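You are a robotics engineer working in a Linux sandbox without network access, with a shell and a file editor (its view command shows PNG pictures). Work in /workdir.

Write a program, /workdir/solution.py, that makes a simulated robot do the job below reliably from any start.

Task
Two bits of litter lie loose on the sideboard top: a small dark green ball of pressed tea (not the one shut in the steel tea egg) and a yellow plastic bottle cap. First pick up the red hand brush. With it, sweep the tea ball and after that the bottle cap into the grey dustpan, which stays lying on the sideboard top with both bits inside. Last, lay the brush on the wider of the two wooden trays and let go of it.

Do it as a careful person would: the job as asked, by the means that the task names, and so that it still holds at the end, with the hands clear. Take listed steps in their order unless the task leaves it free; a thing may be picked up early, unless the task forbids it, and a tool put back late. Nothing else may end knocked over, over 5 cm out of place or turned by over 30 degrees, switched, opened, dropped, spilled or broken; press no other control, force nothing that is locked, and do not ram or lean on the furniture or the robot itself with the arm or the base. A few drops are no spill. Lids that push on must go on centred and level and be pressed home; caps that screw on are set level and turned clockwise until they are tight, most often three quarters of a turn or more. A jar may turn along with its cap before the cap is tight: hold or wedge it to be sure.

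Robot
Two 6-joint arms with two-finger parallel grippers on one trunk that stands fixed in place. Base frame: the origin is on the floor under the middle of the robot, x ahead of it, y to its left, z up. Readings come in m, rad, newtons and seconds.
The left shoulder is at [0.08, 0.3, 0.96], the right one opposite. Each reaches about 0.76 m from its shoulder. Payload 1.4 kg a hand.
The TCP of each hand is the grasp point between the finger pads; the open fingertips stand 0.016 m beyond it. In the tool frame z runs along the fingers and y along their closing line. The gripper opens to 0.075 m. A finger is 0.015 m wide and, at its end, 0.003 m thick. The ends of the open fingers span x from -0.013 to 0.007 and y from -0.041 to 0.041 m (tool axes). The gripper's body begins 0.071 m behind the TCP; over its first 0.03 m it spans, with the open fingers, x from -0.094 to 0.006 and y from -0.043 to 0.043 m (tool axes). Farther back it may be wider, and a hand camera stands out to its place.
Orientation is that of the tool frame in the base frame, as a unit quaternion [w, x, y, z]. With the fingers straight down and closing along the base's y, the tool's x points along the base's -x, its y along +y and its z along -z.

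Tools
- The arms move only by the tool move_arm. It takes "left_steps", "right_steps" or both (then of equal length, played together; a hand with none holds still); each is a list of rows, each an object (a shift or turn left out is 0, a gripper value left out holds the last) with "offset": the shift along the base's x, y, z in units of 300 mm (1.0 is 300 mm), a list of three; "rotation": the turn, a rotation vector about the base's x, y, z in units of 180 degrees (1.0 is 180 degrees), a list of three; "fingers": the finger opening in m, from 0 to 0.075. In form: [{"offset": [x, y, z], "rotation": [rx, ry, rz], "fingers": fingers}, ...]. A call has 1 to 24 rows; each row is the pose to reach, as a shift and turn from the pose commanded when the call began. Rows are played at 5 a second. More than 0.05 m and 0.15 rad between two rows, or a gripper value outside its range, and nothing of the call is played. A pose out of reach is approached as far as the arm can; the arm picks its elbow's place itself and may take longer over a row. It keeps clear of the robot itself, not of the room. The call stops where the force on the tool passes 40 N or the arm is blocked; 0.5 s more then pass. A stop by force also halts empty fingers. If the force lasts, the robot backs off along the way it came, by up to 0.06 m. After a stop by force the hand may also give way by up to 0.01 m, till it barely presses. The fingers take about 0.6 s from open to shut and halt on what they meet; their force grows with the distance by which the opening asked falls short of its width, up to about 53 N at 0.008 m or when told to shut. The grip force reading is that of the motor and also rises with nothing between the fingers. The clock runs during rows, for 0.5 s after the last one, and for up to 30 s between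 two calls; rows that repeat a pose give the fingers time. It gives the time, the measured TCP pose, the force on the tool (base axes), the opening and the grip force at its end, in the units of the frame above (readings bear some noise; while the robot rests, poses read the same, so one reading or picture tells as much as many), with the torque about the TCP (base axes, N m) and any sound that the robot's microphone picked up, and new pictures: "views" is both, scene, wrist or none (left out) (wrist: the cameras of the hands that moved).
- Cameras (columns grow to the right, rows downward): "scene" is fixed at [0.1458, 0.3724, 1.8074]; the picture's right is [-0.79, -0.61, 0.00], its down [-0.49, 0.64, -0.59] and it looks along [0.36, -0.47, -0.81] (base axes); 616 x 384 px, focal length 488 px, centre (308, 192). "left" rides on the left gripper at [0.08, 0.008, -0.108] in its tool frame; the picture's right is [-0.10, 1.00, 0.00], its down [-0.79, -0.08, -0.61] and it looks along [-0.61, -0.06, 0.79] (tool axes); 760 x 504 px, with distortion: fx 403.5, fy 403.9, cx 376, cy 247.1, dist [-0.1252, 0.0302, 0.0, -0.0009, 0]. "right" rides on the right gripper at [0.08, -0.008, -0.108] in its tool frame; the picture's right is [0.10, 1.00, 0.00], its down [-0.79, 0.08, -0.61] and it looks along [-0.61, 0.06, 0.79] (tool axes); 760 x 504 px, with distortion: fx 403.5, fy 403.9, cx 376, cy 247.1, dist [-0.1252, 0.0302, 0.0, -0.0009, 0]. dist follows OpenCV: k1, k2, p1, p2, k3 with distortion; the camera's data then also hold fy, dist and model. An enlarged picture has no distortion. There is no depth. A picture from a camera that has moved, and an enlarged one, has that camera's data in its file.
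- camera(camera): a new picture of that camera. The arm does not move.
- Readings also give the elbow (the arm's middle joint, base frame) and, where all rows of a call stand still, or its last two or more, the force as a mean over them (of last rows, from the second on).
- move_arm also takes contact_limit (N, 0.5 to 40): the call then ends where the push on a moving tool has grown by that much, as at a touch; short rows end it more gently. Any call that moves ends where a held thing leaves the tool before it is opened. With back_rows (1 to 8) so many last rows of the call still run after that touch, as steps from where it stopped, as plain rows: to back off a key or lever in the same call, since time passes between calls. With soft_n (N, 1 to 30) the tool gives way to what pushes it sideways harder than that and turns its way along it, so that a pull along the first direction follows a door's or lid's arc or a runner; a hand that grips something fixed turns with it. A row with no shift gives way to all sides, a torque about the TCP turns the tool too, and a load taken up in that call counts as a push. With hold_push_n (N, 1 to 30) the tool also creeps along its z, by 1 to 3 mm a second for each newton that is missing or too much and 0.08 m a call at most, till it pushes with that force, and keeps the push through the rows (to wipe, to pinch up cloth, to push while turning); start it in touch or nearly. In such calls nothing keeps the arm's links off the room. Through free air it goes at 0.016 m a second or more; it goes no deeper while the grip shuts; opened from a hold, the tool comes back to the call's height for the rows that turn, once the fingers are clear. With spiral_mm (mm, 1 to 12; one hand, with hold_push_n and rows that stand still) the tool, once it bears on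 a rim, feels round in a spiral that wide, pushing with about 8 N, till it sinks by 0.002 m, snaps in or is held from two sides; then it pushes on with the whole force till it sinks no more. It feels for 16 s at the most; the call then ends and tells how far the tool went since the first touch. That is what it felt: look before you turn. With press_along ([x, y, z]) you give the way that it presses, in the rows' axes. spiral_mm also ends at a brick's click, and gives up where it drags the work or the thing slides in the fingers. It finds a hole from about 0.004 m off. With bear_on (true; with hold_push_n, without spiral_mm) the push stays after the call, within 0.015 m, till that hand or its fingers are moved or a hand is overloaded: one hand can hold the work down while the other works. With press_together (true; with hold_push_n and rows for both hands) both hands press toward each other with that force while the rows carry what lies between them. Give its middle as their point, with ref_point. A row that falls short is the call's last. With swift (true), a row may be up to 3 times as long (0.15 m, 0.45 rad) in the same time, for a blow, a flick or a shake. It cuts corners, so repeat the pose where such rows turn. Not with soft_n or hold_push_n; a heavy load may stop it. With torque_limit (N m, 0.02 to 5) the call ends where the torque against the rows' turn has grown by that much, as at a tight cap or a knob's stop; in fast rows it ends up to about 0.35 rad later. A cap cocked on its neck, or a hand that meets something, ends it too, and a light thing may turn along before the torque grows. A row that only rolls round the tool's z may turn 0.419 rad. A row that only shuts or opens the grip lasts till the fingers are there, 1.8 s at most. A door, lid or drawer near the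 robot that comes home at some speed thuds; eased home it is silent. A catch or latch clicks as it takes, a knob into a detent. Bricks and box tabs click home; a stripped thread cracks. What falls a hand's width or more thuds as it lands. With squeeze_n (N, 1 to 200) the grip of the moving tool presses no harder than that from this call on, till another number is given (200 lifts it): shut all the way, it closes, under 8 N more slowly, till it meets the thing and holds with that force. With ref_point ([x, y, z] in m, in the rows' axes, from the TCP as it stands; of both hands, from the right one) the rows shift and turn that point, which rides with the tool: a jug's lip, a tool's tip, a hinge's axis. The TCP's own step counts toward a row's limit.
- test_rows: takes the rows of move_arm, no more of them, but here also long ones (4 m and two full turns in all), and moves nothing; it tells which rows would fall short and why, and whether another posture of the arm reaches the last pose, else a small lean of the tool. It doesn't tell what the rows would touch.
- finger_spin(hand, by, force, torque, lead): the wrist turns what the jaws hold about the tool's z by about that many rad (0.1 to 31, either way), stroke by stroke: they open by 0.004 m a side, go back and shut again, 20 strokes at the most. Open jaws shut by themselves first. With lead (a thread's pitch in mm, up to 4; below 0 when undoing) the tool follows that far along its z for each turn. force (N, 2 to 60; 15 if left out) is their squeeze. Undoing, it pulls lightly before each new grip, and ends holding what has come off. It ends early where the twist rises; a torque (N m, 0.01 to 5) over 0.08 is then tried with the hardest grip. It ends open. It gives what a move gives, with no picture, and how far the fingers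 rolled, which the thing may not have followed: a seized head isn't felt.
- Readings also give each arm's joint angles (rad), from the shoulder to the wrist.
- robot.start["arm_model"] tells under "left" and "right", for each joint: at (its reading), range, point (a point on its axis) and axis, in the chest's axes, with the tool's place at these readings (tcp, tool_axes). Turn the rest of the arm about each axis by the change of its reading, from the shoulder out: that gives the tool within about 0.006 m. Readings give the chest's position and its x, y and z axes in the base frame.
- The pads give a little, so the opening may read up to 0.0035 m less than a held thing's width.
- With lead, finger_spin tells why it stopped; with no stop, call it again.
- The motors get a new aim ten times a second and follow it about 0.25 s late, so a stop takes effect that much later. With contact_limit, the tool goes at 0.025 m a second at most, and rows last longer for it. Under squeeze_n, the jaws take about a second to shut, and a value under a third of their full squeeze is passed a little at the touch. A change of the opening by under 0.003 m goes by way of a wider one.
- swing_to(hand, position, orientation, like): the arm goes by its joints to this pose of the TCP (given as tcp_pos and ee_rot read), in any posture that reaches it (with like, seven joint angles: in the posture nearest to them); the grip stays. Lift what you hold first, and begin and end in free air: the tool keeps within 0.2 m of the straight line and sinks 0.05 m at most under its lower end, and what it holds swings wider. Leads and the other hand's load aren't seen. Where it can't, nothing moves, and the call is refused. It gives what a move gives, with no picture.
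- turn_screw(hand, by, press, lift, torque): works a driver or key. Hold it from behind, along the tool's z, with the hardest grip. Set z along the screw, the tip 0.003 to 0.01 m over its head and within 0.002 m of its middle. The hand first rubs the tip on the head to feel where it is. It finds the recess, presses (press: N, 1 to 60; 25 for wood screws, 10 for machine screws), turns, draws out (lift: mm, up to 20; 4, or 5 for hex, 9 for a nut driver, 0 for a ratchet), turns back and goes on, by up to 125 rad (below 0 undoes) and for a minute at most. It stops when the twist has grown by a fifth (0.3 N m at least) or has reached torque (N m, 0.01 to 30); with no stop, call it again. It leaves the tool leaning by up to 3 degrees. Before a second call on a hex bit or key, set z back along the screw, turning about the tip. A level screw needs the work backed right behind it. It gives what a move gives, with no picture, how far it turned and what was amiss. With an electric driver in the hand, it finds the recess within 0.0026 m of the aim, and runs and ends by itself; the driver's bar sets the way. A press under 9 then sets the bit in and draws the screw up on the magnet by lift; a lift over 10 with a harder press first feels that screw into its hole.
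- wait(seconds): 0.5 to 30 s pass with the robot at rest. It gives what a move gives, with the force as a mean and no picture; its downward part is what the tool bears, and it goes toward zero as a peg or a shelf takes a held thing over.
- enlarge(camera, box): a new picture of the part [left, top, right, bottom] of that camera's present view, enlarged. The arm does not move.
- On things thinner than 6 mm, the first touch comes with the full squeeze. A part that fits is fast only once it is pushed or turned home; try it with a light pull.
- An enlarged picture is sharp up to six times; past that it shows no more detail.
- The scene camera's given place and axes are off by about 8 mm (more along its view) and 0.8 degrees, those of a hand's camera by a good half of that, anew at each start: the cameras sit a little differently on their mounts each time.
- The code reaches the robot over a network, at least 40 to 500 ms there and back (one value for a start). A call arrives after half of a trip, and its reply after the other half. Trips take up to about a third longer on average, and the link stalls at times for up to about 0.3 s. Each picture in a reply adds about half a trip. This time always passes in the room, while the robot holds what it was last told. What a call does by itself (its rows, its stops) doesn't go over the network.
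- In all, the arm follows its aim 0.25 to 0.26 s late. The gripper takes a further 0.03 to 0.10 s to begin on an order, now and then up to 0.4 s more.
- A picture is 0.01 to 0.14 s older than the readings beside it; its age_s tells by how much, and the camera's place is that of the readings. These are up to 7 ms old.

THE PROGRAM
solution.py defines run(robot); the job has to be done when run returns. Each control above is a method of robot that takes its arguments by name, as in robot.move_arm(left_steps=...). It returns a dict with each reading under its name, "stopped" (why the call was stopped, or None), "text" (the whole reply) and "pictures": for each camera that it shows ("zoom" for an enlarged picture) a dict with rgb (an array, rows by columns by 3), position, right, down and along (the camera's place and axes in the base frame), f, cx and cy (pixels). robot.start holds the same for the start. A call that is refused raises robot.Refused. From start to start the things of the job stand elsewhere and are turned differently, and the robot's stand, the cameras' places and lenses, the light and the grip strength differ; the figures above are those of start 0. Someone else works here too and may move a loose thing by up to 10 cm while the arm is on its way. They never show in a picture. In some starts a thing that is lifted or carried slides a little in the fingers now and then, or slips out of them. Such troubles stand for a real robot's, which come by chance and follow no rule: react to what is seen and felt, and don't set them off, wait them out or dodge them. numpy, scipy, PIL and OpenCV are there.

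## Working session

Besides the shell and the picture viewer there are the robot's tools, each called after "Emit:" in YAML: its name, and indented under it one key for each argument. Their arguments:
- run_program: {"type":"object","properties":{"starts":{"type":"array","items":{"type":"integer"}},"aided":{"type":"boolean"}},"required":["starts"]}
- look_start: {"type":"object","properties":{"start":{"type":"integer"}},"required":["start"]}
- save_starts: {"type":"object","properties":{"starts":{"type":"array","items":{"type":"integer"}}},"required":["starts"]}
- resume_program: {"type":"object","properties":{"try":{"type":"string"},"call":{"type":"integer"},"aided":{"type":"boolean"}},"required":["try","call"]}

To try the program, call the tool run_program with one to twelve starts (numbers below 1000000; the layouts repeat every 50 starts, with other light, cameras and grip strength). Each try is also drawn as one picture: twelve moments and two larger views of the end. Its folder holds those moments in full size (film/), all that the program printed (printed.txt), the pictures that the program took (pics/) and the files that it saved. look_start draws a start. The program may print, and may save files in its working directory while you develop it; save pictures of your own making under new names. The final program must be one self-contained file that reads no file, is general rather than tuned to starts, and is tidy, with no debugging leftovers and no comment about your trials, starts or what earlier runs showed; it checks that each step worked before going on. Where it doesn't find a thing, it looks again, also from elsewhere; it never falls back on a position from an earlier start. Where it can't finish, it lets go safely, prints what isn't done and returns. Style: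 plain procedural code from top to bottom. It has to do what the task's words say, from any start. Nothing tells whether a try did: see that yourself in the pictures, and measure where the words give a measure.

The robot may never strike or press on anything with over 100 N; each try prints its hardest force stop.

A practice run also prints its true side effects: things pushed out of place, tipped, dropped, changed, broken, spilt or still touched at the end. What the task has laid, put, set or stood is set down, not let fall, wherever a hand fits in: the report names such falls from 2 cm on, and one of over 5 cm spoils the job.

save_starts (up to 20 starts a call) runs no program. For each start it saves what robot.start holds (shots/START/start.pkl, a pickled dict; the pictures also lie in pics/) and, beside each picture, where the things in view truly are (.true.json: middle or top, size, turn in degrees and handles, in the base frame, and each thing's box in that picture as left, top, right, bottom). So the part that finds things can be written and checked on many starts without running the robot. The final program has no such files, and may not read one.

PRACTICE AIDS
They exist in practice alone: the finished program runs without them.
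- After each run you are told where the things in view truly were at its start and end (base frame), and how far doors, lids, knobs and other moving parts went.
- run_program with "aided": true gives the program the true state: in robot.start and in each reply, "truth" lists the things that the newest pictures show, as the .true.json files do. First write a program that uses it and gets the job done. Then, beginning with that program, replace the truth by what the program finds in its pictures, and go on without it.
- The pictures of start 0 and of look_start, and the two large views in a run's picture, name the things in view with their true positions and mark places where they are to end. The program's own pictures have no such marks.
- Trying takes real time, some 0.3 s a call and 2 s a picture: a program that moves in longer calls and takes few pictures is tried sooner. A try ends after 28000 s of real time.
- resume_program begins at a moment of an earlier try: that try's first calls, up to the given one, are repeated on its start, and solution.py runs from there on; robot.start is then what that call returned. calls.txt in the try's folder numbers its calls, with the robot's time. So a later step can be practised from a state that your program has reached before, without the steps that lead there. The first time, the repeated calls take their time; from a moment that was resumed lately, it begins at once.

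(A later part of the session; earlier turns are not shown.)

```bash
cd /workdir; ls; ls dev src runs | head -120; cat dev/drop.py; cat dev/build.sh; wc -l src/*.py
```

```text
__pycache__
core.py
dbg.py
dbg2.py
dev
exp.py
exp2.py
exp3.py
final.py
kin.py
pics
queue.txt
runs
shots
solution.py
src
start0
vis.py
dev:
a.jpg
a.png
an.py
b.jpg
build.sh
cal.pkl
cal.py
cams0.pkl
col.py
core_old.py
d1.py
d2.py
d3.py
d3b.py
d4.py
d5.py
d6.py
data.py
drop.py
e1.py
final_039.py
fit.py
g1.py
g2.py
g3.py
g4.py
g5.py
geom.py
geom2.py
lay.py
lip.py
m0.jpg
m1.jpg
m2.jpg
m3.jpg
mk.py
mont.py
ortho.py
p1.py
p2.py
p3.py
ref010_start56.png
ref011_start122.png
ref011_start18.png
ref011_start4.png
ref011_start51.png
reg.py
reg1.py
reg2.pkl
reg2.py
rv.py
sp.py
src_040
stiff.py
sub.py
summ.py
t1.py
t2.py
t3.py
t4.py
t5.py
t6.py
t7.py
t8.py
tips.py
traced.py

runs:
003_start0
004_start0
005_start0
006_start4
007_start4
008_start4
009_start4
010_start122
010_start18
010_start4
010_start51
010_start56
011_start122
011_start18
011_start4
011_start51
012_start121
012_start126
013_start126
014_start102
014_start107
014_start108
014_start114
014_start117
014_start121
014_start129
014_start133
014_start134
014_start135
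015_start126
016_start133
016_start4
017_start4
018_start4
019_start4
020_start4
021_start4
022_start4
023_start133
024_start133
025_start0
025_start102
025_start133
025_start8
026_start0
026_start114
026_start126
026_start13
026_start22
026_start35
026_start8
import sys; sys.path.insert(0,'/workdir')
from dbg2 import *
def run(robot):
    job=load(robot,'040_start1008/j143'); job['reply']=robot.move_arm(left_steps=[{'offset':[0,0,0]}]); job['roll']=0
    for place,roll in (((.5,.1,-.2),0),((.5,.1,-.2),.35),((.5,.1,-.2),-.35),((.45,.13,-1.3),.35),((.45,.13,-1.3),-.35)):
        core.move_brush(job,carried(place,roll)); rest(job,'left',8,fingers=.05); job['grip']=None; say('DROP',place,roll)
        recover(job)
        if not see_through(job,'pick up',core.take_brush): break
cd /workdir; cat src/*.py > core.py; cat src/*.py | grep -v DBG > final.py
   73 src/a_head.py
  247 src/b_geom.py
  197 src/c_vision.py
  124 src/d_motion.py
  109 src/e_survey.py
  208 src/f_plan.py
  126 src/g_brush.py
  120 src/h_pan.py
   79 src/i_run.py
 1283 total
```

```bash
cd /workdir; sh dev/build.sh; cat src/a_head.py src/b_geom.py src/c_vision.py
```

```text
"""Sweep the tea ball, then the bottle cap, into the dustpan; lay the brush on the wide tray.

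The left hand works the brush while the right hand steadies the dustpan by its back wall.
The arms' readings are off, so arms and cameras are first calibrated against each other on
the leaf pattern of the sideboard top. Poses are 4 x 4 matrices in the base frame; a "place"
is (x, y, yaw) on the sideboard top. Lengths are in metres, angles in radians.
"""
import cv2
import numpy as np
from scipy.optimize import least_squares
from scipy.spatial.transform import Rotation

TOP = 0.85                      # height of the sideboard top

# The arms.
SIDE = {"left": 1, "right": -1}
UPPER_ARM, FOREARM, WRIST, ELBOW_BEND = 0.264, 0.2522, 0.074, 0.2405
WRIST_TO_TCP = np.array([0.044, 0, 0.1665])
JOINT_LOW = np.array([-2.5, -1.5, 0.56, -1.49, -1.49, -2.02])
JOINT_HIGH = np.array([2.5, 2.0, 3.0, 1.49, 1.49, 2.02])
STIFFNESS = np.array([100, 100, 100, 13, 13, 13])               # N m / rad
FRICTION_LAG = np.array([0.004, 0.011, 0.011, 0.012, 0.006, 0.003])
SAG = np.array([0, 0.0006, 0.0003, 0.004, 0.003, 0])            # rad / N m, unseen by the motors
HAND_WEIGHT = 15.0

# Expected size of the errors: the scene camera's mount, then for each arm its joint offsets,
# the mount of its foot and the mount of its camera.
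ARM_ERRORS = np.repeat([0.012, 0.05, 0.003, 0.003, 0.002, 0.005], 3)
ERRORS = np.r_[np.repeat([0.006, 0.01], 3), ARM_ERRORS, ARM_ERRORS]
ARM_PART = {"left": slice(6, 24), "right": slice(24, 42)}

# Where to look: circles (centre, radius) to enlarge, and hand poses (x, y, height, yaw, tilt, lean).
SCENE_CIRCLES = [((0.6, 0.22), 0.29), ((0.58, -0.3), 0.26), ((0.55, -0.02), 0.19)]
LOOKOUTS = {"right": [(0.44, -0.42, 0.15, 0.0, 0.3, 0.0), (0.42, -0.2, 0.15, 0.3, 0.0, 0.0),
                      (0.48, -0.1, 0.15, 1.3, 0.0, 0.0), (0.5, -0.05, 0.18, 0.5, 0.3, -0.3),
                      (0.42, -0.08, 0.14, 0.4, 0.45, 0.3), (0.45, -0.05, 0.15, -0.6, 0.0, 0.0)],
            "left": [(0.4, 0.25, 0.15, 0.0, 0.0, 0.0), (0.42, 0.0, 0.15, 0.3, 0.1, 0.0),
                     (0.38, 0.02, 0.14, -0.1, 0.55, 0.0), (0.42, -0.08, 0.15, -0.3, 0.4, -0.3),
                     (0.45, 0.05, 0.15, -0.4, 0.2, 0.35), (0.5, 0.12, 0.15, -1.57, 0.3, 0.0),
                     (0.45, 0.28, 0.15, -1.4, 0.5, 0.0)]}
SECOND_LOOKOUTS = [(0.42, 0.1, -0.5), (0.4, -0.03, 0.1), (0.38, 0.3, 0.2), (0.45, 0.18, -1.3)]

# The brush, from the point of the top under its middle, with x toward its head. Its red parts
# are given by cross-sections (x, half width, bottom, top).
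BRUSH_PARTS = [[(-0.0165, 0.0165, 0.045, 0.062), (0.107, 0.0166, 0.045, 0.062), (0.1375, 0.013, 0.047, 0.0603)],
               [(-0.1425, 0.0084, 0.0648, 0.0733), (-0.1325, 0.0101, 0.0605, 0.076), (-0.07, 0.0105, 0.0542, 0.0733),
                (0.005, 0.011, 0.051, 0.064)]]
HANDLE_HEIGHT = 0.063
BRUSH_WEIGHT = 2.2
FALLEN_ROLL, FALLEN_HEIGHT = 1.55, 0.017        # how it rests when it has fallen on its side
BRISTLES = np.linspace([-0.006, 0, 0], [0.134, 0, 0], 9)
SWEEP_GRIP = (-0.075, 0.0, 0.65)                # x on the handle, yaw and tilt of the hand

# The dustpan, from the middle of its lip's edge, with x out of its mouth.
PAN_LIP, PAN_DEPTH, PAN_HANDLE, PAN_HALF, PAN_HEIGHT = 0.047, 0.218, 0.343, 0.1235, 0.048
PAN_FLOOR = ([-0.01, 0.045, 0.09], [0, 0.006, 0.004])          # depths into it, and heights there
PAN_YAWS = (0.7, 1.8)           # the ways its mouth may face for the left hand to sweep into it

TRAYS = {"wide tray": (0.15, 0.094), "narrow tray": (0.15, 0.07)}       # half length, half width
TRAY_RIM, TRAY_FLOOR = 0.018, 0.008
BIT_RADIUS = {"tea ball": 0.013, "bottle cap": 0.016}

# What each thing covers of the top, as rounded boxes (x from, x to, y from, y to, radius).
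FOOTPRINTS = {"tea ball": [(0, 0, 0, 0, BIT_RADIUS["tea ball"])], "bottle cap": [(0, 0, 0, 0, BIT_RADIUS["bottle cap"])],
              "wide tray": [(-0.056, 0.056, 0, 0, 0.095)], "narrow tray": [(-0.08, 0.08, 0, 0, 0.072)],
              "dustpan": [(-PAN_DEPTH, 0, -PAN_HALF, PAN_HALF, 0), (-PAN_HANDLE, -PAN_DEPTH, 0, 0, 0.013)],
              "walls": [(-PAN_DEPTH, 0, y, y, 0) for y in (PAN_HALF, -PAN_HALF)]}

PUSH_GAP = 0.022                # from the brush's axis to the middle of the bit that it pushes
RUN_UP = 0.025                  # the brush comes down this far before it meets a bit
INSIDE = 0.075                  # bits are swept at least this far past the lip's edge
SKEW = {"tea ball": 0.45, "bottle cap": 0.2}    # how far from square a stroke may cross the lip
FLICK = 0.1                     # the cap's rim catches on the lip unless it gathers speed over this distance


class Trouble(Exception):
    """A step cannot be done."""


class Interrupted(Exception):
    """A move was stopped on its way."""


# ---------------------------------------------------------------- poses and arm geometry

def pose(shift=(0, 0, 0), turn=(0, 0, 0)):
    matrix = np.eye(4)
    matrix[:3, :3] = cv2.Rodrigues(np.array(turn, float))[0]
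    matrix[:3, 3] = shift
    return matrix


def turn_of(matrix):
    return Rotation.from_matrix(matrix[:3, :3]).as_rotvec()


def on_top(place, height=0.0):
    """The pose of a place, or the poses of an array of places."""
    x, y, yaw = np.moveaxis(np.asarray(place, float), -1, 0)
    matrix = np.zeros(x.shape + (4, 4)) + np.eye(4)
    matrix[..., 0, 0] = matrix[..., 1, 1] = np.cos(yaw)
    matrix[..., 1, 0], matrix[..., 0, 1] = np.sin(yaw), -np.sin(yaw)
    matrix[..., 0, 3], matrix[..., 1, 3], matrix[..., 2, 3] = x, y, TOP + height
    return matrix


def place_of(matrix):
    return np.stack([matrix[..., 0, 3], matrix[..., 1, 3], np.arctan2(matrix[..., 1, 0], matrix[..., 0, 0])], -1)


def apply(matrix, points):
    return np.atleast_2d(points) @ np.swapaxes(matrix[..., :3, :3], -1, -2) + matrix[..., None, :3, 3]


def seen_from(place, points):
    """Points (x, y) of the top in the axes of a place, or of each of an array of places."""
    place = np.asarray(place)[..., None, :]
    dx, dy = np.moveaxis(np.atleast_2d(points)[..., :2] - place[..., :2], -1, 0)
    cos, sin = np.cos(place[..., 2]), np.sin(place[..., 2])
    return cos * dx + sin * dy, cos * dy - sin * dx


def wrap(angle):
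    return (angle + np.pi) % (2 * np.pi) - np.pi


def combinations(*values):
    return np.stack(np.meshgrid(*values, indexing="ij"), -1).reshape(-1, len(values))


def arm_frames(hand, joints):
    """The frames of the six joints and, last, of the TCP."""
    links = [([0.06, 0.3 * SIDE[hand], 0.96], [0, 0, joints[0]]),
             ([0.02, 0, 0], [0, joints[1], 0]),
             ([0, 0, UPPER_ARM], [0, joints[2] - ELBOW_BEND, 0]),
             ([0, 0, FOREARM], [0, joints[3] + ELBOW_BEND, 0]),
             ([0, 0, WRIST], [-joints[4], 0, 0]),
             ([0, 0, 0], [0, 0, joints[5]]),
             (WRIST_TO_TCP, [0, 0, 0])]
    frames = [np.eye(4)]
    for shift, turn in links:
        frames.append(frames[-1] @ pose(shift, turn))
    return np.array(frames[1:])


def arm_joints(hand, tool):
    """The joint angles for a tool pose, or for an array of poses; out of reach the elbow is overstretched."""
    wrist = tool[..., :3, 3] - tool[..., :3, :3] @ WRIST_TO_TCP - [0.06, 0.3 * SIDE[hand], 0.96]
    yaw = np.arctan2(wrist[..., 1], wrist[..., 0])
    cos, sin = np.cos(yaw)[..., None], np.sin(yaw)[..., None]
    outward = cos * tool[..., 0, :3] + sin * tool[..., 1, :3]
    sideways = cos * tool[..., 1, :3] - sin * tool[..., 0, :3]
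    pitch = np.arctan2(outward[..., 2], tool[..., 2, 2]) % (2 * np.pi)
    ahead = np.hypot(wrist[..., 0], wrist[..., 1]) - 0.02 - WRIST * np.sin(pitch)
    above = wrist[..., 2] - WRIST * np.cos(pitch)
    stretch = (ahead ** 2 + above ** 2 - UPPER_ARM ** 2 - FOREARM ** 2) / (2 * UPPER_ARM * FOREARM)
    bend = np.arccos(np.clip(stretch, -1, 1)) - np.maximum(stretch - 1, 0)
    shoulder = np.arctan2(ahead, above) - np.arctan2(FOREARM * np.sin(bend), UPPER_ARM + FOREARM * np.cos(bend))
    elbow = bend + ELBOW_BEND
    return np.stack([yaw, shoulder, elbow, pitch - shoulder - elbow, np.arcsin(np.clip(sideways[..., 2], -1, 1)),
                     np.arctan2(sideways[..., 0], sideways[..., 1])], -1)


def torques(frames, point, force):
    """The joint torques made by a force (base axes) at a point given in the tool frame."""
    axes = np.array([frame[:3, axis] for frame, axis in zip(frames, (2, 1, 1, 1, 0, 2))])
    axes[4] *= -1
    return np.sum(np.cross(apply(frames[-1], point) - frames[:6, :3, 3], force) * axes, 1)


def sag(hand, joints):
    return SAG * torques(arm_frames(hand, joints), [-0.04, 0, -0.115], [0, 0, -HAND_WEIGHT])


def read_pose(reply, hand):
    turn = Rotation.from_quat(np.roll(reply[hand + "_ee_rot"], -1)).as_rotvec()
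    return pose(reply[hand + "_tcp_pos"], turn)


def true_tool(errors, hand, sagged_joints):
    arm = errors[ARM_PART[hand]]
    foot = np.array([0.06, 0.3 * SIDE[hand], 0.9])
    return pose(foot + arm[6:9], arm[9:12]) @ pose(-foot) @ arm_frames(hand, sagged_joints + arm[:6])[-1]


def joints_for(errors, hand, tool):
    """The joint readings at which the tool truly has this pose, sag aside."""
    arm = errors[ARM_PART[hand]]
    foot = np.array([0.06, 0.3 * SIDE[hand], 0.9])
    return arm_joints(hand, pose(foot, -arm[9:12]) @ pose(-foot - arm[6:9]) @ tool) - arm[:6]


def joint_room(errors, hand, tool):
    """How far the joints stay from their ends at a pose; below zero it is out of reach."""
    joints = joints_for(errors, hand, tool)
    return np.minimum(joints - JOINT_LOW, JOINT_HIGH - joints).min(-1)


def within_limits(joints):
    """The nearest joint angles inside the limits; a straight arm is drawn back along itself."""
    too_straight = max(0, JOINT_LOW[2] - joints[2])
    return np.clip(joints + too_straight * np.array([0, -0.5, 1, -0.5, 0, 0]), JOINT_LOW, JOINT_HIGH)


def hand_pose(point, yaw=0.0, tilt=0.0, lean=0.0):
    """Fingers down at a point, then tilted to point ahead, leant sideways and turned by yaw."""
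    return pose(point, [0, 0, yaw]) @ pose(turn=[lean, 0, 0]) @ pose(turn=[0, np.pi - tilt, 0])


# ---------------------------------------------------------------- cameras and calibration

def make_view(reply, name, picture):
    """A picture with its lens and its camera's pose as read (of a hand camera: in the tool frame)."""
    camera = pose(picture["position"])
    axes = np.column_stack([picture["right"], picture["down"], picture["along"]])
    camera[:3, :3] = Rotation.from_matrix(axes).as_matrix()
    view = {"name": name, "rgb": picture["rgb"], "mount": camera,
            "dist": np.array(picture.get("dist", np.zeros(5)), float),
            "lens": np.array([[picture["f"], 0, picture["cx"] - 0.5],
                              [0, picture.get("fy", picture["f"]), picture["cy"] - 0.5], [0, 0, 1]])}
    if name in SIDE:
        joints = arm_joints(name, read_pose(reply, name))
        view["mount"] = np.linalg.inv(arm_frames(name, joints)[-1]) @ camera
        view["joints"] = joints + sag(name, joints)
    return view


def true_camera(errors, view):
    if view["name"] == "scene":
        return view["mount"] @ pose(errors[:3], errors[3:6])
    arm = errors[ARM_PART[view["name"]]]
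    return true_tool(errors, view["name"], view["joints"]) @ view["mount"] @ pose(arm[12:15], arm[15:18])


def project(view, camera, points):
    """The pixels at which a camera with this pose sees points."""
    local = (points - camera[:3, 3]) @ camera[:3, :3]
    flat = local[..., :2] / np.maximum(local[..., 2:], 1e-3)
    radius2 = np.minimum(np.sum(flat * flat, -1, keepdims=True), 2.5)
    k1, k2, p1, p2, k3 = view["dist"]
    skew = np.array([p2, p1])
    scale = 1 + radius2 * (k1 + radius2 * (k2 + radius2 * k3)) + 2 * (np.clip(flat, -2, 2) @ skew)[..., None]
    return (flat * scale + radius2 * skew) * np.diag(view["lens"])[:2] + view["lens"][:2, 2]


def sample(view, image, points, outside=0.0):
    """An image's values at a two-dimensional array of points."""
    pixels = project(view, view["camera"], points).astype(np.float32)
    return cv2.remap(image, pixels, None, cv2.INTER_LINEAR, borderValue=(outside,) * 3)


def top_grid(step, height=0.0, x=(0.3, 0.85), y=(-0.62, 0.46)):
    xs, ys = np.arange(*x, step), np.arange(*y, step)
    return combinations(xs, ys, [TOP + height]).reshape(len(xs), len(ys), 3)


def leaf_pattern(view, grid):
    """The top seen from above, as red over blue, in which the painted leaves stand out."""
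    rgb = cv2.GaussianBlur(sample(view, view["rgb"].astype(np.float32), grid, np.nan), (0, 0), 1.0) + 6
    return np.log(rgb[..., 0] / rgb[..., 2])


def match_leaves(view, grid, mosaic, reach, half):
    """Points of the scene camera's mosaic and the pixels where a hand's picture shows the same."""
    pattern = leaf_pattern(view, grid)
    step, edge = grid[1, 0, 0] - grid[0, 0, 0], reach + half
    found, expected = [], []
    for i in range(edge, grid.shape[0] - edge, 12):
        for j in range(edge, grid.shape[1] - edge, 12):
            patch = pattern[i - half:i + half + 1, j - half:j + half + 1]
            if not patch.std() > 0.15:
                continue
            fit = cv2.matchTemplate(mosaic[i - edge:i + edge + 1, j - edge:j + edge + 1], patch, cv2.TM_CCOEFF_NORMED)
            _, best, _, (b, a) = cv2.minMaxLoc(fit)
            if best < 0.85 or min(a, b) < 3 or max(a, b) > 2 * reach - 3:
                continue
            around = fit[a - 3:a + 4, b - 3:b + 4]
            if max(around[::6].max(), around[:, ::6].max()) > best - 0.05:
                continue
            before, after = around[[2, 3], [3, 2]], around[[4, 3], [3, 4]]
            peak = np.array([a, b]) - reach + 0.5 * (before - after) / (before + after - 2 * best - 1e-9)
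            found.append(grid[i, j] + np.r_[peak * step, 0])
            expected.append(grid[i, j])
    return np.reshape(found, (-1, 3)), project(view, view["camera"], np.reshape(expected, (-1, 3)))


def register(view, grid, mosaic):
    """The matches between a hand's picture and the mosaic that agree on one camera pose, or None."""
    view = dict(view)
    for reach, half in ((50, 20), (12, 14), (5, 12)):
        points, pixels = match_leaves(view, grid, mosaic, reach, half)
        if len(points) < 8:
            return None

        def misfit(change):
            camera = view["camera"] @ pose(change[:3], change[3:])
            return np.r_[(project(view, camera, points) - pixels).ravel(), change[:3] / 0.02, change[3:] / 0.1]

        fit = least_squares(misfit, np.zeros(6), loss="soft_l1", f_scale=2)
        fit = least_squares(misfit, fit.x, loss="cauchy", f_scale=1.5)
        view["camera"] = view["camera"] @ pose(fit.x[:3], fit.x[3:])
    good = np.flatnonzero(np.linalg.norm(fit.fun[:-6].reshape(-1, 2), axis=1) < 2)
    if len(good) < max(20, 0.7 * len(points)):
        return None
    good = good[np.linspace(0, len(good) - 1, 20).astype(int)]
    return points[good], pixels[good]


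def fit_errors(errors, scene, matches):
    """The errors of arms and cameras under which all matched pictures agree on the top."""
    def misfit(scaled):
        eye = true_camera(scaled * ERRORS, scene)
        parts = [scaled]
        for view, points, pixels in matches:
            rays = apply(eye @ np.linalg.inv(scene["mount"]), points) - eye[:3, 3]
            on_plane = eye[:3, 3] + rays * (TOP - eye[2, 3]) / rays[:, 2:]
            parts.append((project(view, true_camera(scaled * ERRORS, view), on_plane) - pixels).ravel() / 5)
        return np.concatenate(parts)

    return least_squares(misfit, errors / ERRORS, loss="soft_l1", f_scale=3, max_nfev=12).x * ERRORS


# ---------------------------------------------------------------- finding things in views

def ramp(values, zero, one):
    return np.clip((values - zero) / (one - zero), 0, 1)


def teal_of(views):
    """The colour that the top's paint has in one camera's views."""
    grid = top_grid(0.01, 0, (0.4, 0.72), (-0.1, 0.3))
    rgb = np.concatenate([sample(view, view["rgb"], grid).reshape(-1, 3) for view in views]).astype(np.float32)
    red, green, blue = rgb.T
    return np.median(rgb[(green > red) & (blue > 0.65 * green) & (green > 15)], axis=0)


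def add_colours(view, teal):
    """Give a view one image for each thing, telling how like that thing each pixel is."""
    rgb = cv2.GaussianBlur(view["rgb"].astype(np.float32), (0, 0), 1.0)
    red, green, blue = np.moveaxis(np.log(rgb / teal + 0.05), -1, 0)
    redness, yellowness = red - green, green - blue
    view["brush"] = ramp(redness, 0.3, 0.6) * ramp(0.45 * redness - yellowness, 0.05, 0.25) * ramp(red, 0.1, 0.6)
    grey = ramp(abs(redness - 0.2), 0.15, 0.08) * ramp(yellowness, 0.15, 0.06) * ramp(green, 1.25, 1.0)
    view["dustpan"] = grey * (0.6 + 0.4 * ramp(green, 0, 0.5))
    view["tray"] = ramp(red, 0.3, 1.0) * ramp(yellowness, 0.6, 0.9) * ramp(redness, 0.45, 0.6)
    lit, shaded = ramp(green, 0.6, 0.9) * ramp(yellowness, 0.45, 0.75), ramp(yellowness + green - 2 * redness, 0.4, 0.8)
    view["bottle cap"] = np.maximum(lit, shaded * ramp(green, -0.3, 0)) * ramp(abs(redness - 0.4), 0.2, 0.14)
    view["tea ball"] = (ramp(abs(yellowness - redness - 0.38), 0.28, 0.12) * ramp(abs(redness - 0.12), 0.2, 0.1)
                        * ramp(abs(green - 0.3), 0.7, 0.3))
    view["wood"] = ramp(yellowness, 0.3, 0.7)


def find_bit(views, name, centre, reach, front_edge):
    """The place, within reach of a centre, of the spot of a bit's colour and size that the views show best."""
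    grid = top_grid(0.002, 0.009, (front_edge - 0.04, front_edge + 0.44), (-0.6, 0.35))
    distance = 0.002 * np.hypot(*np.mgrid[-16:17, -16:17])
    core, ring = distance < 0.65 * BIT_RADIUS[name], abs(distance - 1.9 * BIT_RADIUS[name]) < 0.002
    kernel = (core / core.sum() - ring / ring.sum()).astype(np.float32)
    scores = np.array([cv2.filter2D(sample(view, view[name], grid), -1, kernel) for view in views])
    scores *= (np.linalg.norm(grid[..., :2] - centre[:2], axis=-1) < reach) & (abs(grid[..., 0] - front_edge - 0.2) < 0.195)
    scores = np.maximum(scores, 0) ** 4
    total = scores.sum(0)
    DBG['s']=scores.max((1,2))**.25
    if total.max() < 0.55 ** 4:
        return None
    best = grid.reshape(-1, 3)[total.argmax()]
    steepness = [(view["camera"][2, 3] - TOP) / np.linalg.norm(view["camera"][:3, 3] - best) for view in views]
    weights = np.tensordot(np.power(steepness, 4), scores, 1) * (np.linalg.norm(grid - best, axis=-1) < 0.03)
    return np.r_[np.tensordot(weights, grid[..., :2], 2) / weights.sum(), 0]


def edges_along(corners, spacing=0.02):
    """Points along a line that has a thing on its left, and the ways out of the thing there."""
    points, ways = [], []
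    for start, end in zip(np.array(corners[:-1]), np.array(corners[1:])):
        length = np.linalg.norm((end - start)[:2])
        count = int(length / spacing) + 1
        points += [start + (end - start) * (k + 0.5) / count for k in range(count)]
        ways += [np.cross(end - start, [0, 0, 1]) / length] * count
    return np.stack([points, ways], 1)


def tray_outline(name, count=32):
    angles = np.linspace(0, 2 * np.pi, count + 1)
    circle = np.c_[np.cos(angles), np.sin(angles)]
    return np.c_[np.sign(circle) * abs(circle) ** 0.7 * TRAYS[name], np.full(count + 1, TRAY_RIM)]


def edges_of(name):
    if name in TRAYS:
        return edges_along(tray_outline(name), 0.1)
    if name in ("brush", "fallen brush"):
        half = [(-0.142, 0.012, 0.067), (-0.025, 0.012, 0.059), (-0.015, 0.019, 0.053), (0.138, 0.018, 0.053)]
        half = half if name == "brush" else [(x, 0.012, 0.02) for x, _, _ in half]
        return edges_along(half[:1] + [(x, -y, z) for x, y, z in half] + half[::-1])
    half = [(-PAN_HANDLE, 0.013, 0.054), (-PAN_DEPTH, 0.013, 0.048), (-PAN_DEPTH, PAN_HALF, PAN_HEIGHT),
            (-0.165, PAN_HALF, PAN_HEIGHT), (-PAN_LIP, PAN_HALF, 0.018)]
    foot = [(0, PAN_HALF, 0), (-PAN_DEPTH, PAN_HALF, 0), (-PAN_DEPTH, -PAN_HALF, 0), (0, -PAN_HALF, 0), (0, PAN_HALF, 0)]
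    return np.concatenate([*(edges_along(line, 0.03) for line in ([(x, -y, z) for x, y, z in half], half[::-1], foot)),
                           edges_along([(-PAN_LIP, -0.11, 0.007), (-PAN_LIP, 0.11, 0.007)], 0.016)])


def edge_contrast(views, name, places, gap):
    """For each place and view, how much more the inside of a thing's outline is like it than the outside."""
    edges = edges_of(name)
    pairs = np.concatenate([edges[:, 0] - gap * edges[:, 1], edges[:, 0] + gap * edges[:, 1]])
    points = apply(on_top(places), pairs)
    colour = name.split()[-1]
    signs = np.repeat([1, -1], len(edges)) / len(edges)
    return np.array([sample(view, view[colour], points) @ signs for view in views]).T


def find_outline(views, name, centre, nearest, farthest):
    """The place, so far from a centre, where the outline of the brush, the dustpan or a tray fits best."""
    edges, step = edges_of(name), 0.005
    grid = top_grid(step, edges[:, 0, 2].mean(), (0.15, 1.1), (-0.75, 0.65))
    colour = name.split()[-1]
    above = [cv2.blur(sample(view, view[colour], grid), (3, 3)) for view in views]
    distance = np.linalg.norm(grid[..., :2] - centre[:2], axis=-1)
    allowed, guesses = (nearest <= distance) & (distance <= farthest), []
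    for yaw in np.arange(-np.pi, np.pi, 0.1):
        kernel = np.zeros((161, 161), np.float32)
        for sign in (1, -1):
            cells = apply(on_top([0, 0, yaw]), edges[:, 0] - sign * 0.012 * edges[:, 1]) / step + 80.5
            np.add.at(kernel, tuple(cells[:, :2].astype(int).T), sign)
        scores = sum(np.maximum(cv2.filter2D(image, -1, kernel, borderType=cv2.BORDER_CONSTANT), 0) ** 2 for image in above)
        guesses.append(np.r_[grid[allowed][np.argmax(scores[allowed]), :2], yaw])
    places = np.array(guesses)
    for gap, kept in ((0.016, 64), (0.012, 16), (0.008, 8), (0.005, 2), (0.003, 1), (0.002, 1)):
        steps = combinations(*[np.linspace(-gap, gap, 5)] * 3) * [1, 1, 5]
        places = (places[:kept, None] + steps).reshape(-1, 3)
        scores = edge_contrast(views, name, places, max(gap, 0.003))
        places = places[np.argsort(-np.sum(scores * abs(scores), 1))]
    DBG['s']=edge_contrast(views, name, places[:1], 0.006)[0]
    return places[0] if edge_contrast(views, name, places[:1], 0.006).max() > 0.25 else None


def brush_corners():
    """The corners of each red part, with its long edges bevelled."""
    return [np.array([(x, side * y, z) for x, half, low, high in part for side in (1, -1)
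                      for y, z in ((half - 0.004, low), (half, low + 0.004), (half, high - 0.004), (half - 0.004, high))])
            for part in BRUSH_PARTS]


def outside(pixels, corners):
    """How far pixels lie outside the convex hull of some corners."""
    hull = corners[cv2.convexHull(corners.astype(np.float32), returnPoints=False)[:, 0]]
    sides = np.roll(hull, -1, 0) - hull
    normals = sides[:, ::-1] * [1, -1] / (np.linalg.norm(sides, axis=1, keepdims=True) + 1e-9)
    return np.max(pixels @ normals.T - np.sum(hull * normals, 1), axis=1)


def red_outline(view, brush):
    """Pixels on the outline of the red near a guess of the brush, but not in the bays that gloss makes."""
    box = combinations(np.linspace(-0.16, 0.16, 17), [-0.035, 0.035], [0.015, 0.105])
    corners = project(view, view["camera"], apply(brush, box))
    near = np.zeros(view["brush"].shape, np.uint8)
    corners = corners[abs(corners - view["lens"][:2, 2]).max(1) < 1.3 * view["lens"][0, 0]]
    if len(corners):
        cv2.fillConvexPoly(near, cv2.convexHull(corners.astype(np.int32)), 1)
    red = cv2.morphologyEx(near * (view["brush"] > 0.5), cv2.MORPH_OPEN, np.ones((3, 3)))
    lines = [line[:, 0] for line in cv2.findContours(red, cv2.RETR_EXTERNAL, cv2.CHAIN_APPROX_NONE)[0] if cv2.contourArea(line) > 150]
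    if not lines:
        return []
    pixels = np.concatenate(lines)
    pixels = pixels[(outside(pixels, pixels) > -6) & np.all((pixels > 0) & (pixels + 1 < red.shape[::-1]), axis=1)]
    return pixels[::len(pixels) // 150 + 1]


def fit_brush(views, brush, doubt, pivot=(0, 0, HANDLE_HEIGHT), pitches=(0,)):
    """Fit a guess of the brush's pose to its red outline, beginning at each of some pitches; doubt is the likely
    shift and turn about a point of the handle. Returns the pose and how many pixels agree with it."""
    head, handle = brush_corners()
    outlines = [(view, pixels) for view in views if len(pixels := red_outline(view, brush))]

    def moved(change):
        return brush @ pose(pivot + change[:3] * doubt[:3], change[3:6] * doubt[3:]) @ pose(np.negative(pivot))

    def misfit(change):
        guess, misses = moved(change), [4 * change]
        for (view, pixels), shift in zip(outlines, change[6:].reshape(-1, 2)):
            distances = np.linalg.norm(apply(brush, [[0.1, 0, 0.06], [-0.13, 0, 0.06]]) - view["camera"][:3, 3], axis=1)
            off_head, off_handle = (outside(pixels + 0.002 * view["lens"][0, 0] * shift,
                                            project(view, view["camera"], apply(guess, part))) for part in (head, handle))
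            blur = 1 + 0.0006 * view["lens"][0, 0] / np.interp(off_head - off_handle, [-5, 5], distances)
            miss = np.minimum(off_head, off_handle) / blur
            misses.append(np.where(miss > 0, 1.5, -1) * np.sqrt(np.log1p(miss ** 2)))
        return np.concatenate(misses)

    count = 6 + 2 * len(outlines)
    fits = [least_squares(misfit, np.eye(count)[4] * pitch / doubt[4], max_nfev=20) for pitch in pitches]
    fit = min(fits, key=lambda fit: fit.cost)
    return moved(fit.x), np.sum(abs(fit.fun[count:]) < 0.8)


def find_brush(views, centre, reach):
    """The pose of the brush as it stands on its bristles or lies on its side."""
    doubt, fits = np.array([[0.02, 0.02, 0.001], [0.005, 0.005, 0.1]]), []
    on_sides = [pose([0, side * HANDLE_HEIGHT, FALLEN_HEIGHT], [side * FALLEN_ROLL, 0, 0]) for side in (1, -1)]
    for name, postures, likelihood in (("brush", [pose()], 1), ("fallen brush", on_sides, 0.9)):
        place = find_outline(views, name, centre, 0, reach)
        if place is not None:
            views = [views[best] for best in np.argsort(-edge_contrast(views, name, place[None], 0.006)[0])[:3]]
            for flip, posture in [(flip, posture) for flip in (0, np.pi) for posture in postures]:
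                guess = on_top(place + [0, 0, flip]) @ posture
                brush, agreeing = fit_brush(views, guess, np.ravel(doubt @ abs(posture[:3, :3])))
                fits.append((brush, likelihood * agreeing))
    DBG['fits']=[f[1] for f in fits]
    return max([(None, 60)] + fits, key=lambda fit: fit[1])[0]


def find_front_edge(views):
    """The x at which the top's wooden front rim begins."""
    grid = top_grid(0.002, 0, (0.2, 0.6), (-0.3, 0.3))
    wood = np.sum([np.median(sample(view, view["wood"], grid), axis=1) for view in views], axis=0)
    return grid[np.argmax(np.correlate(wood, [-1] * 5 + [1] * 10 + [-1] * 5)) + 5, 0, 0]
DBG={}
```

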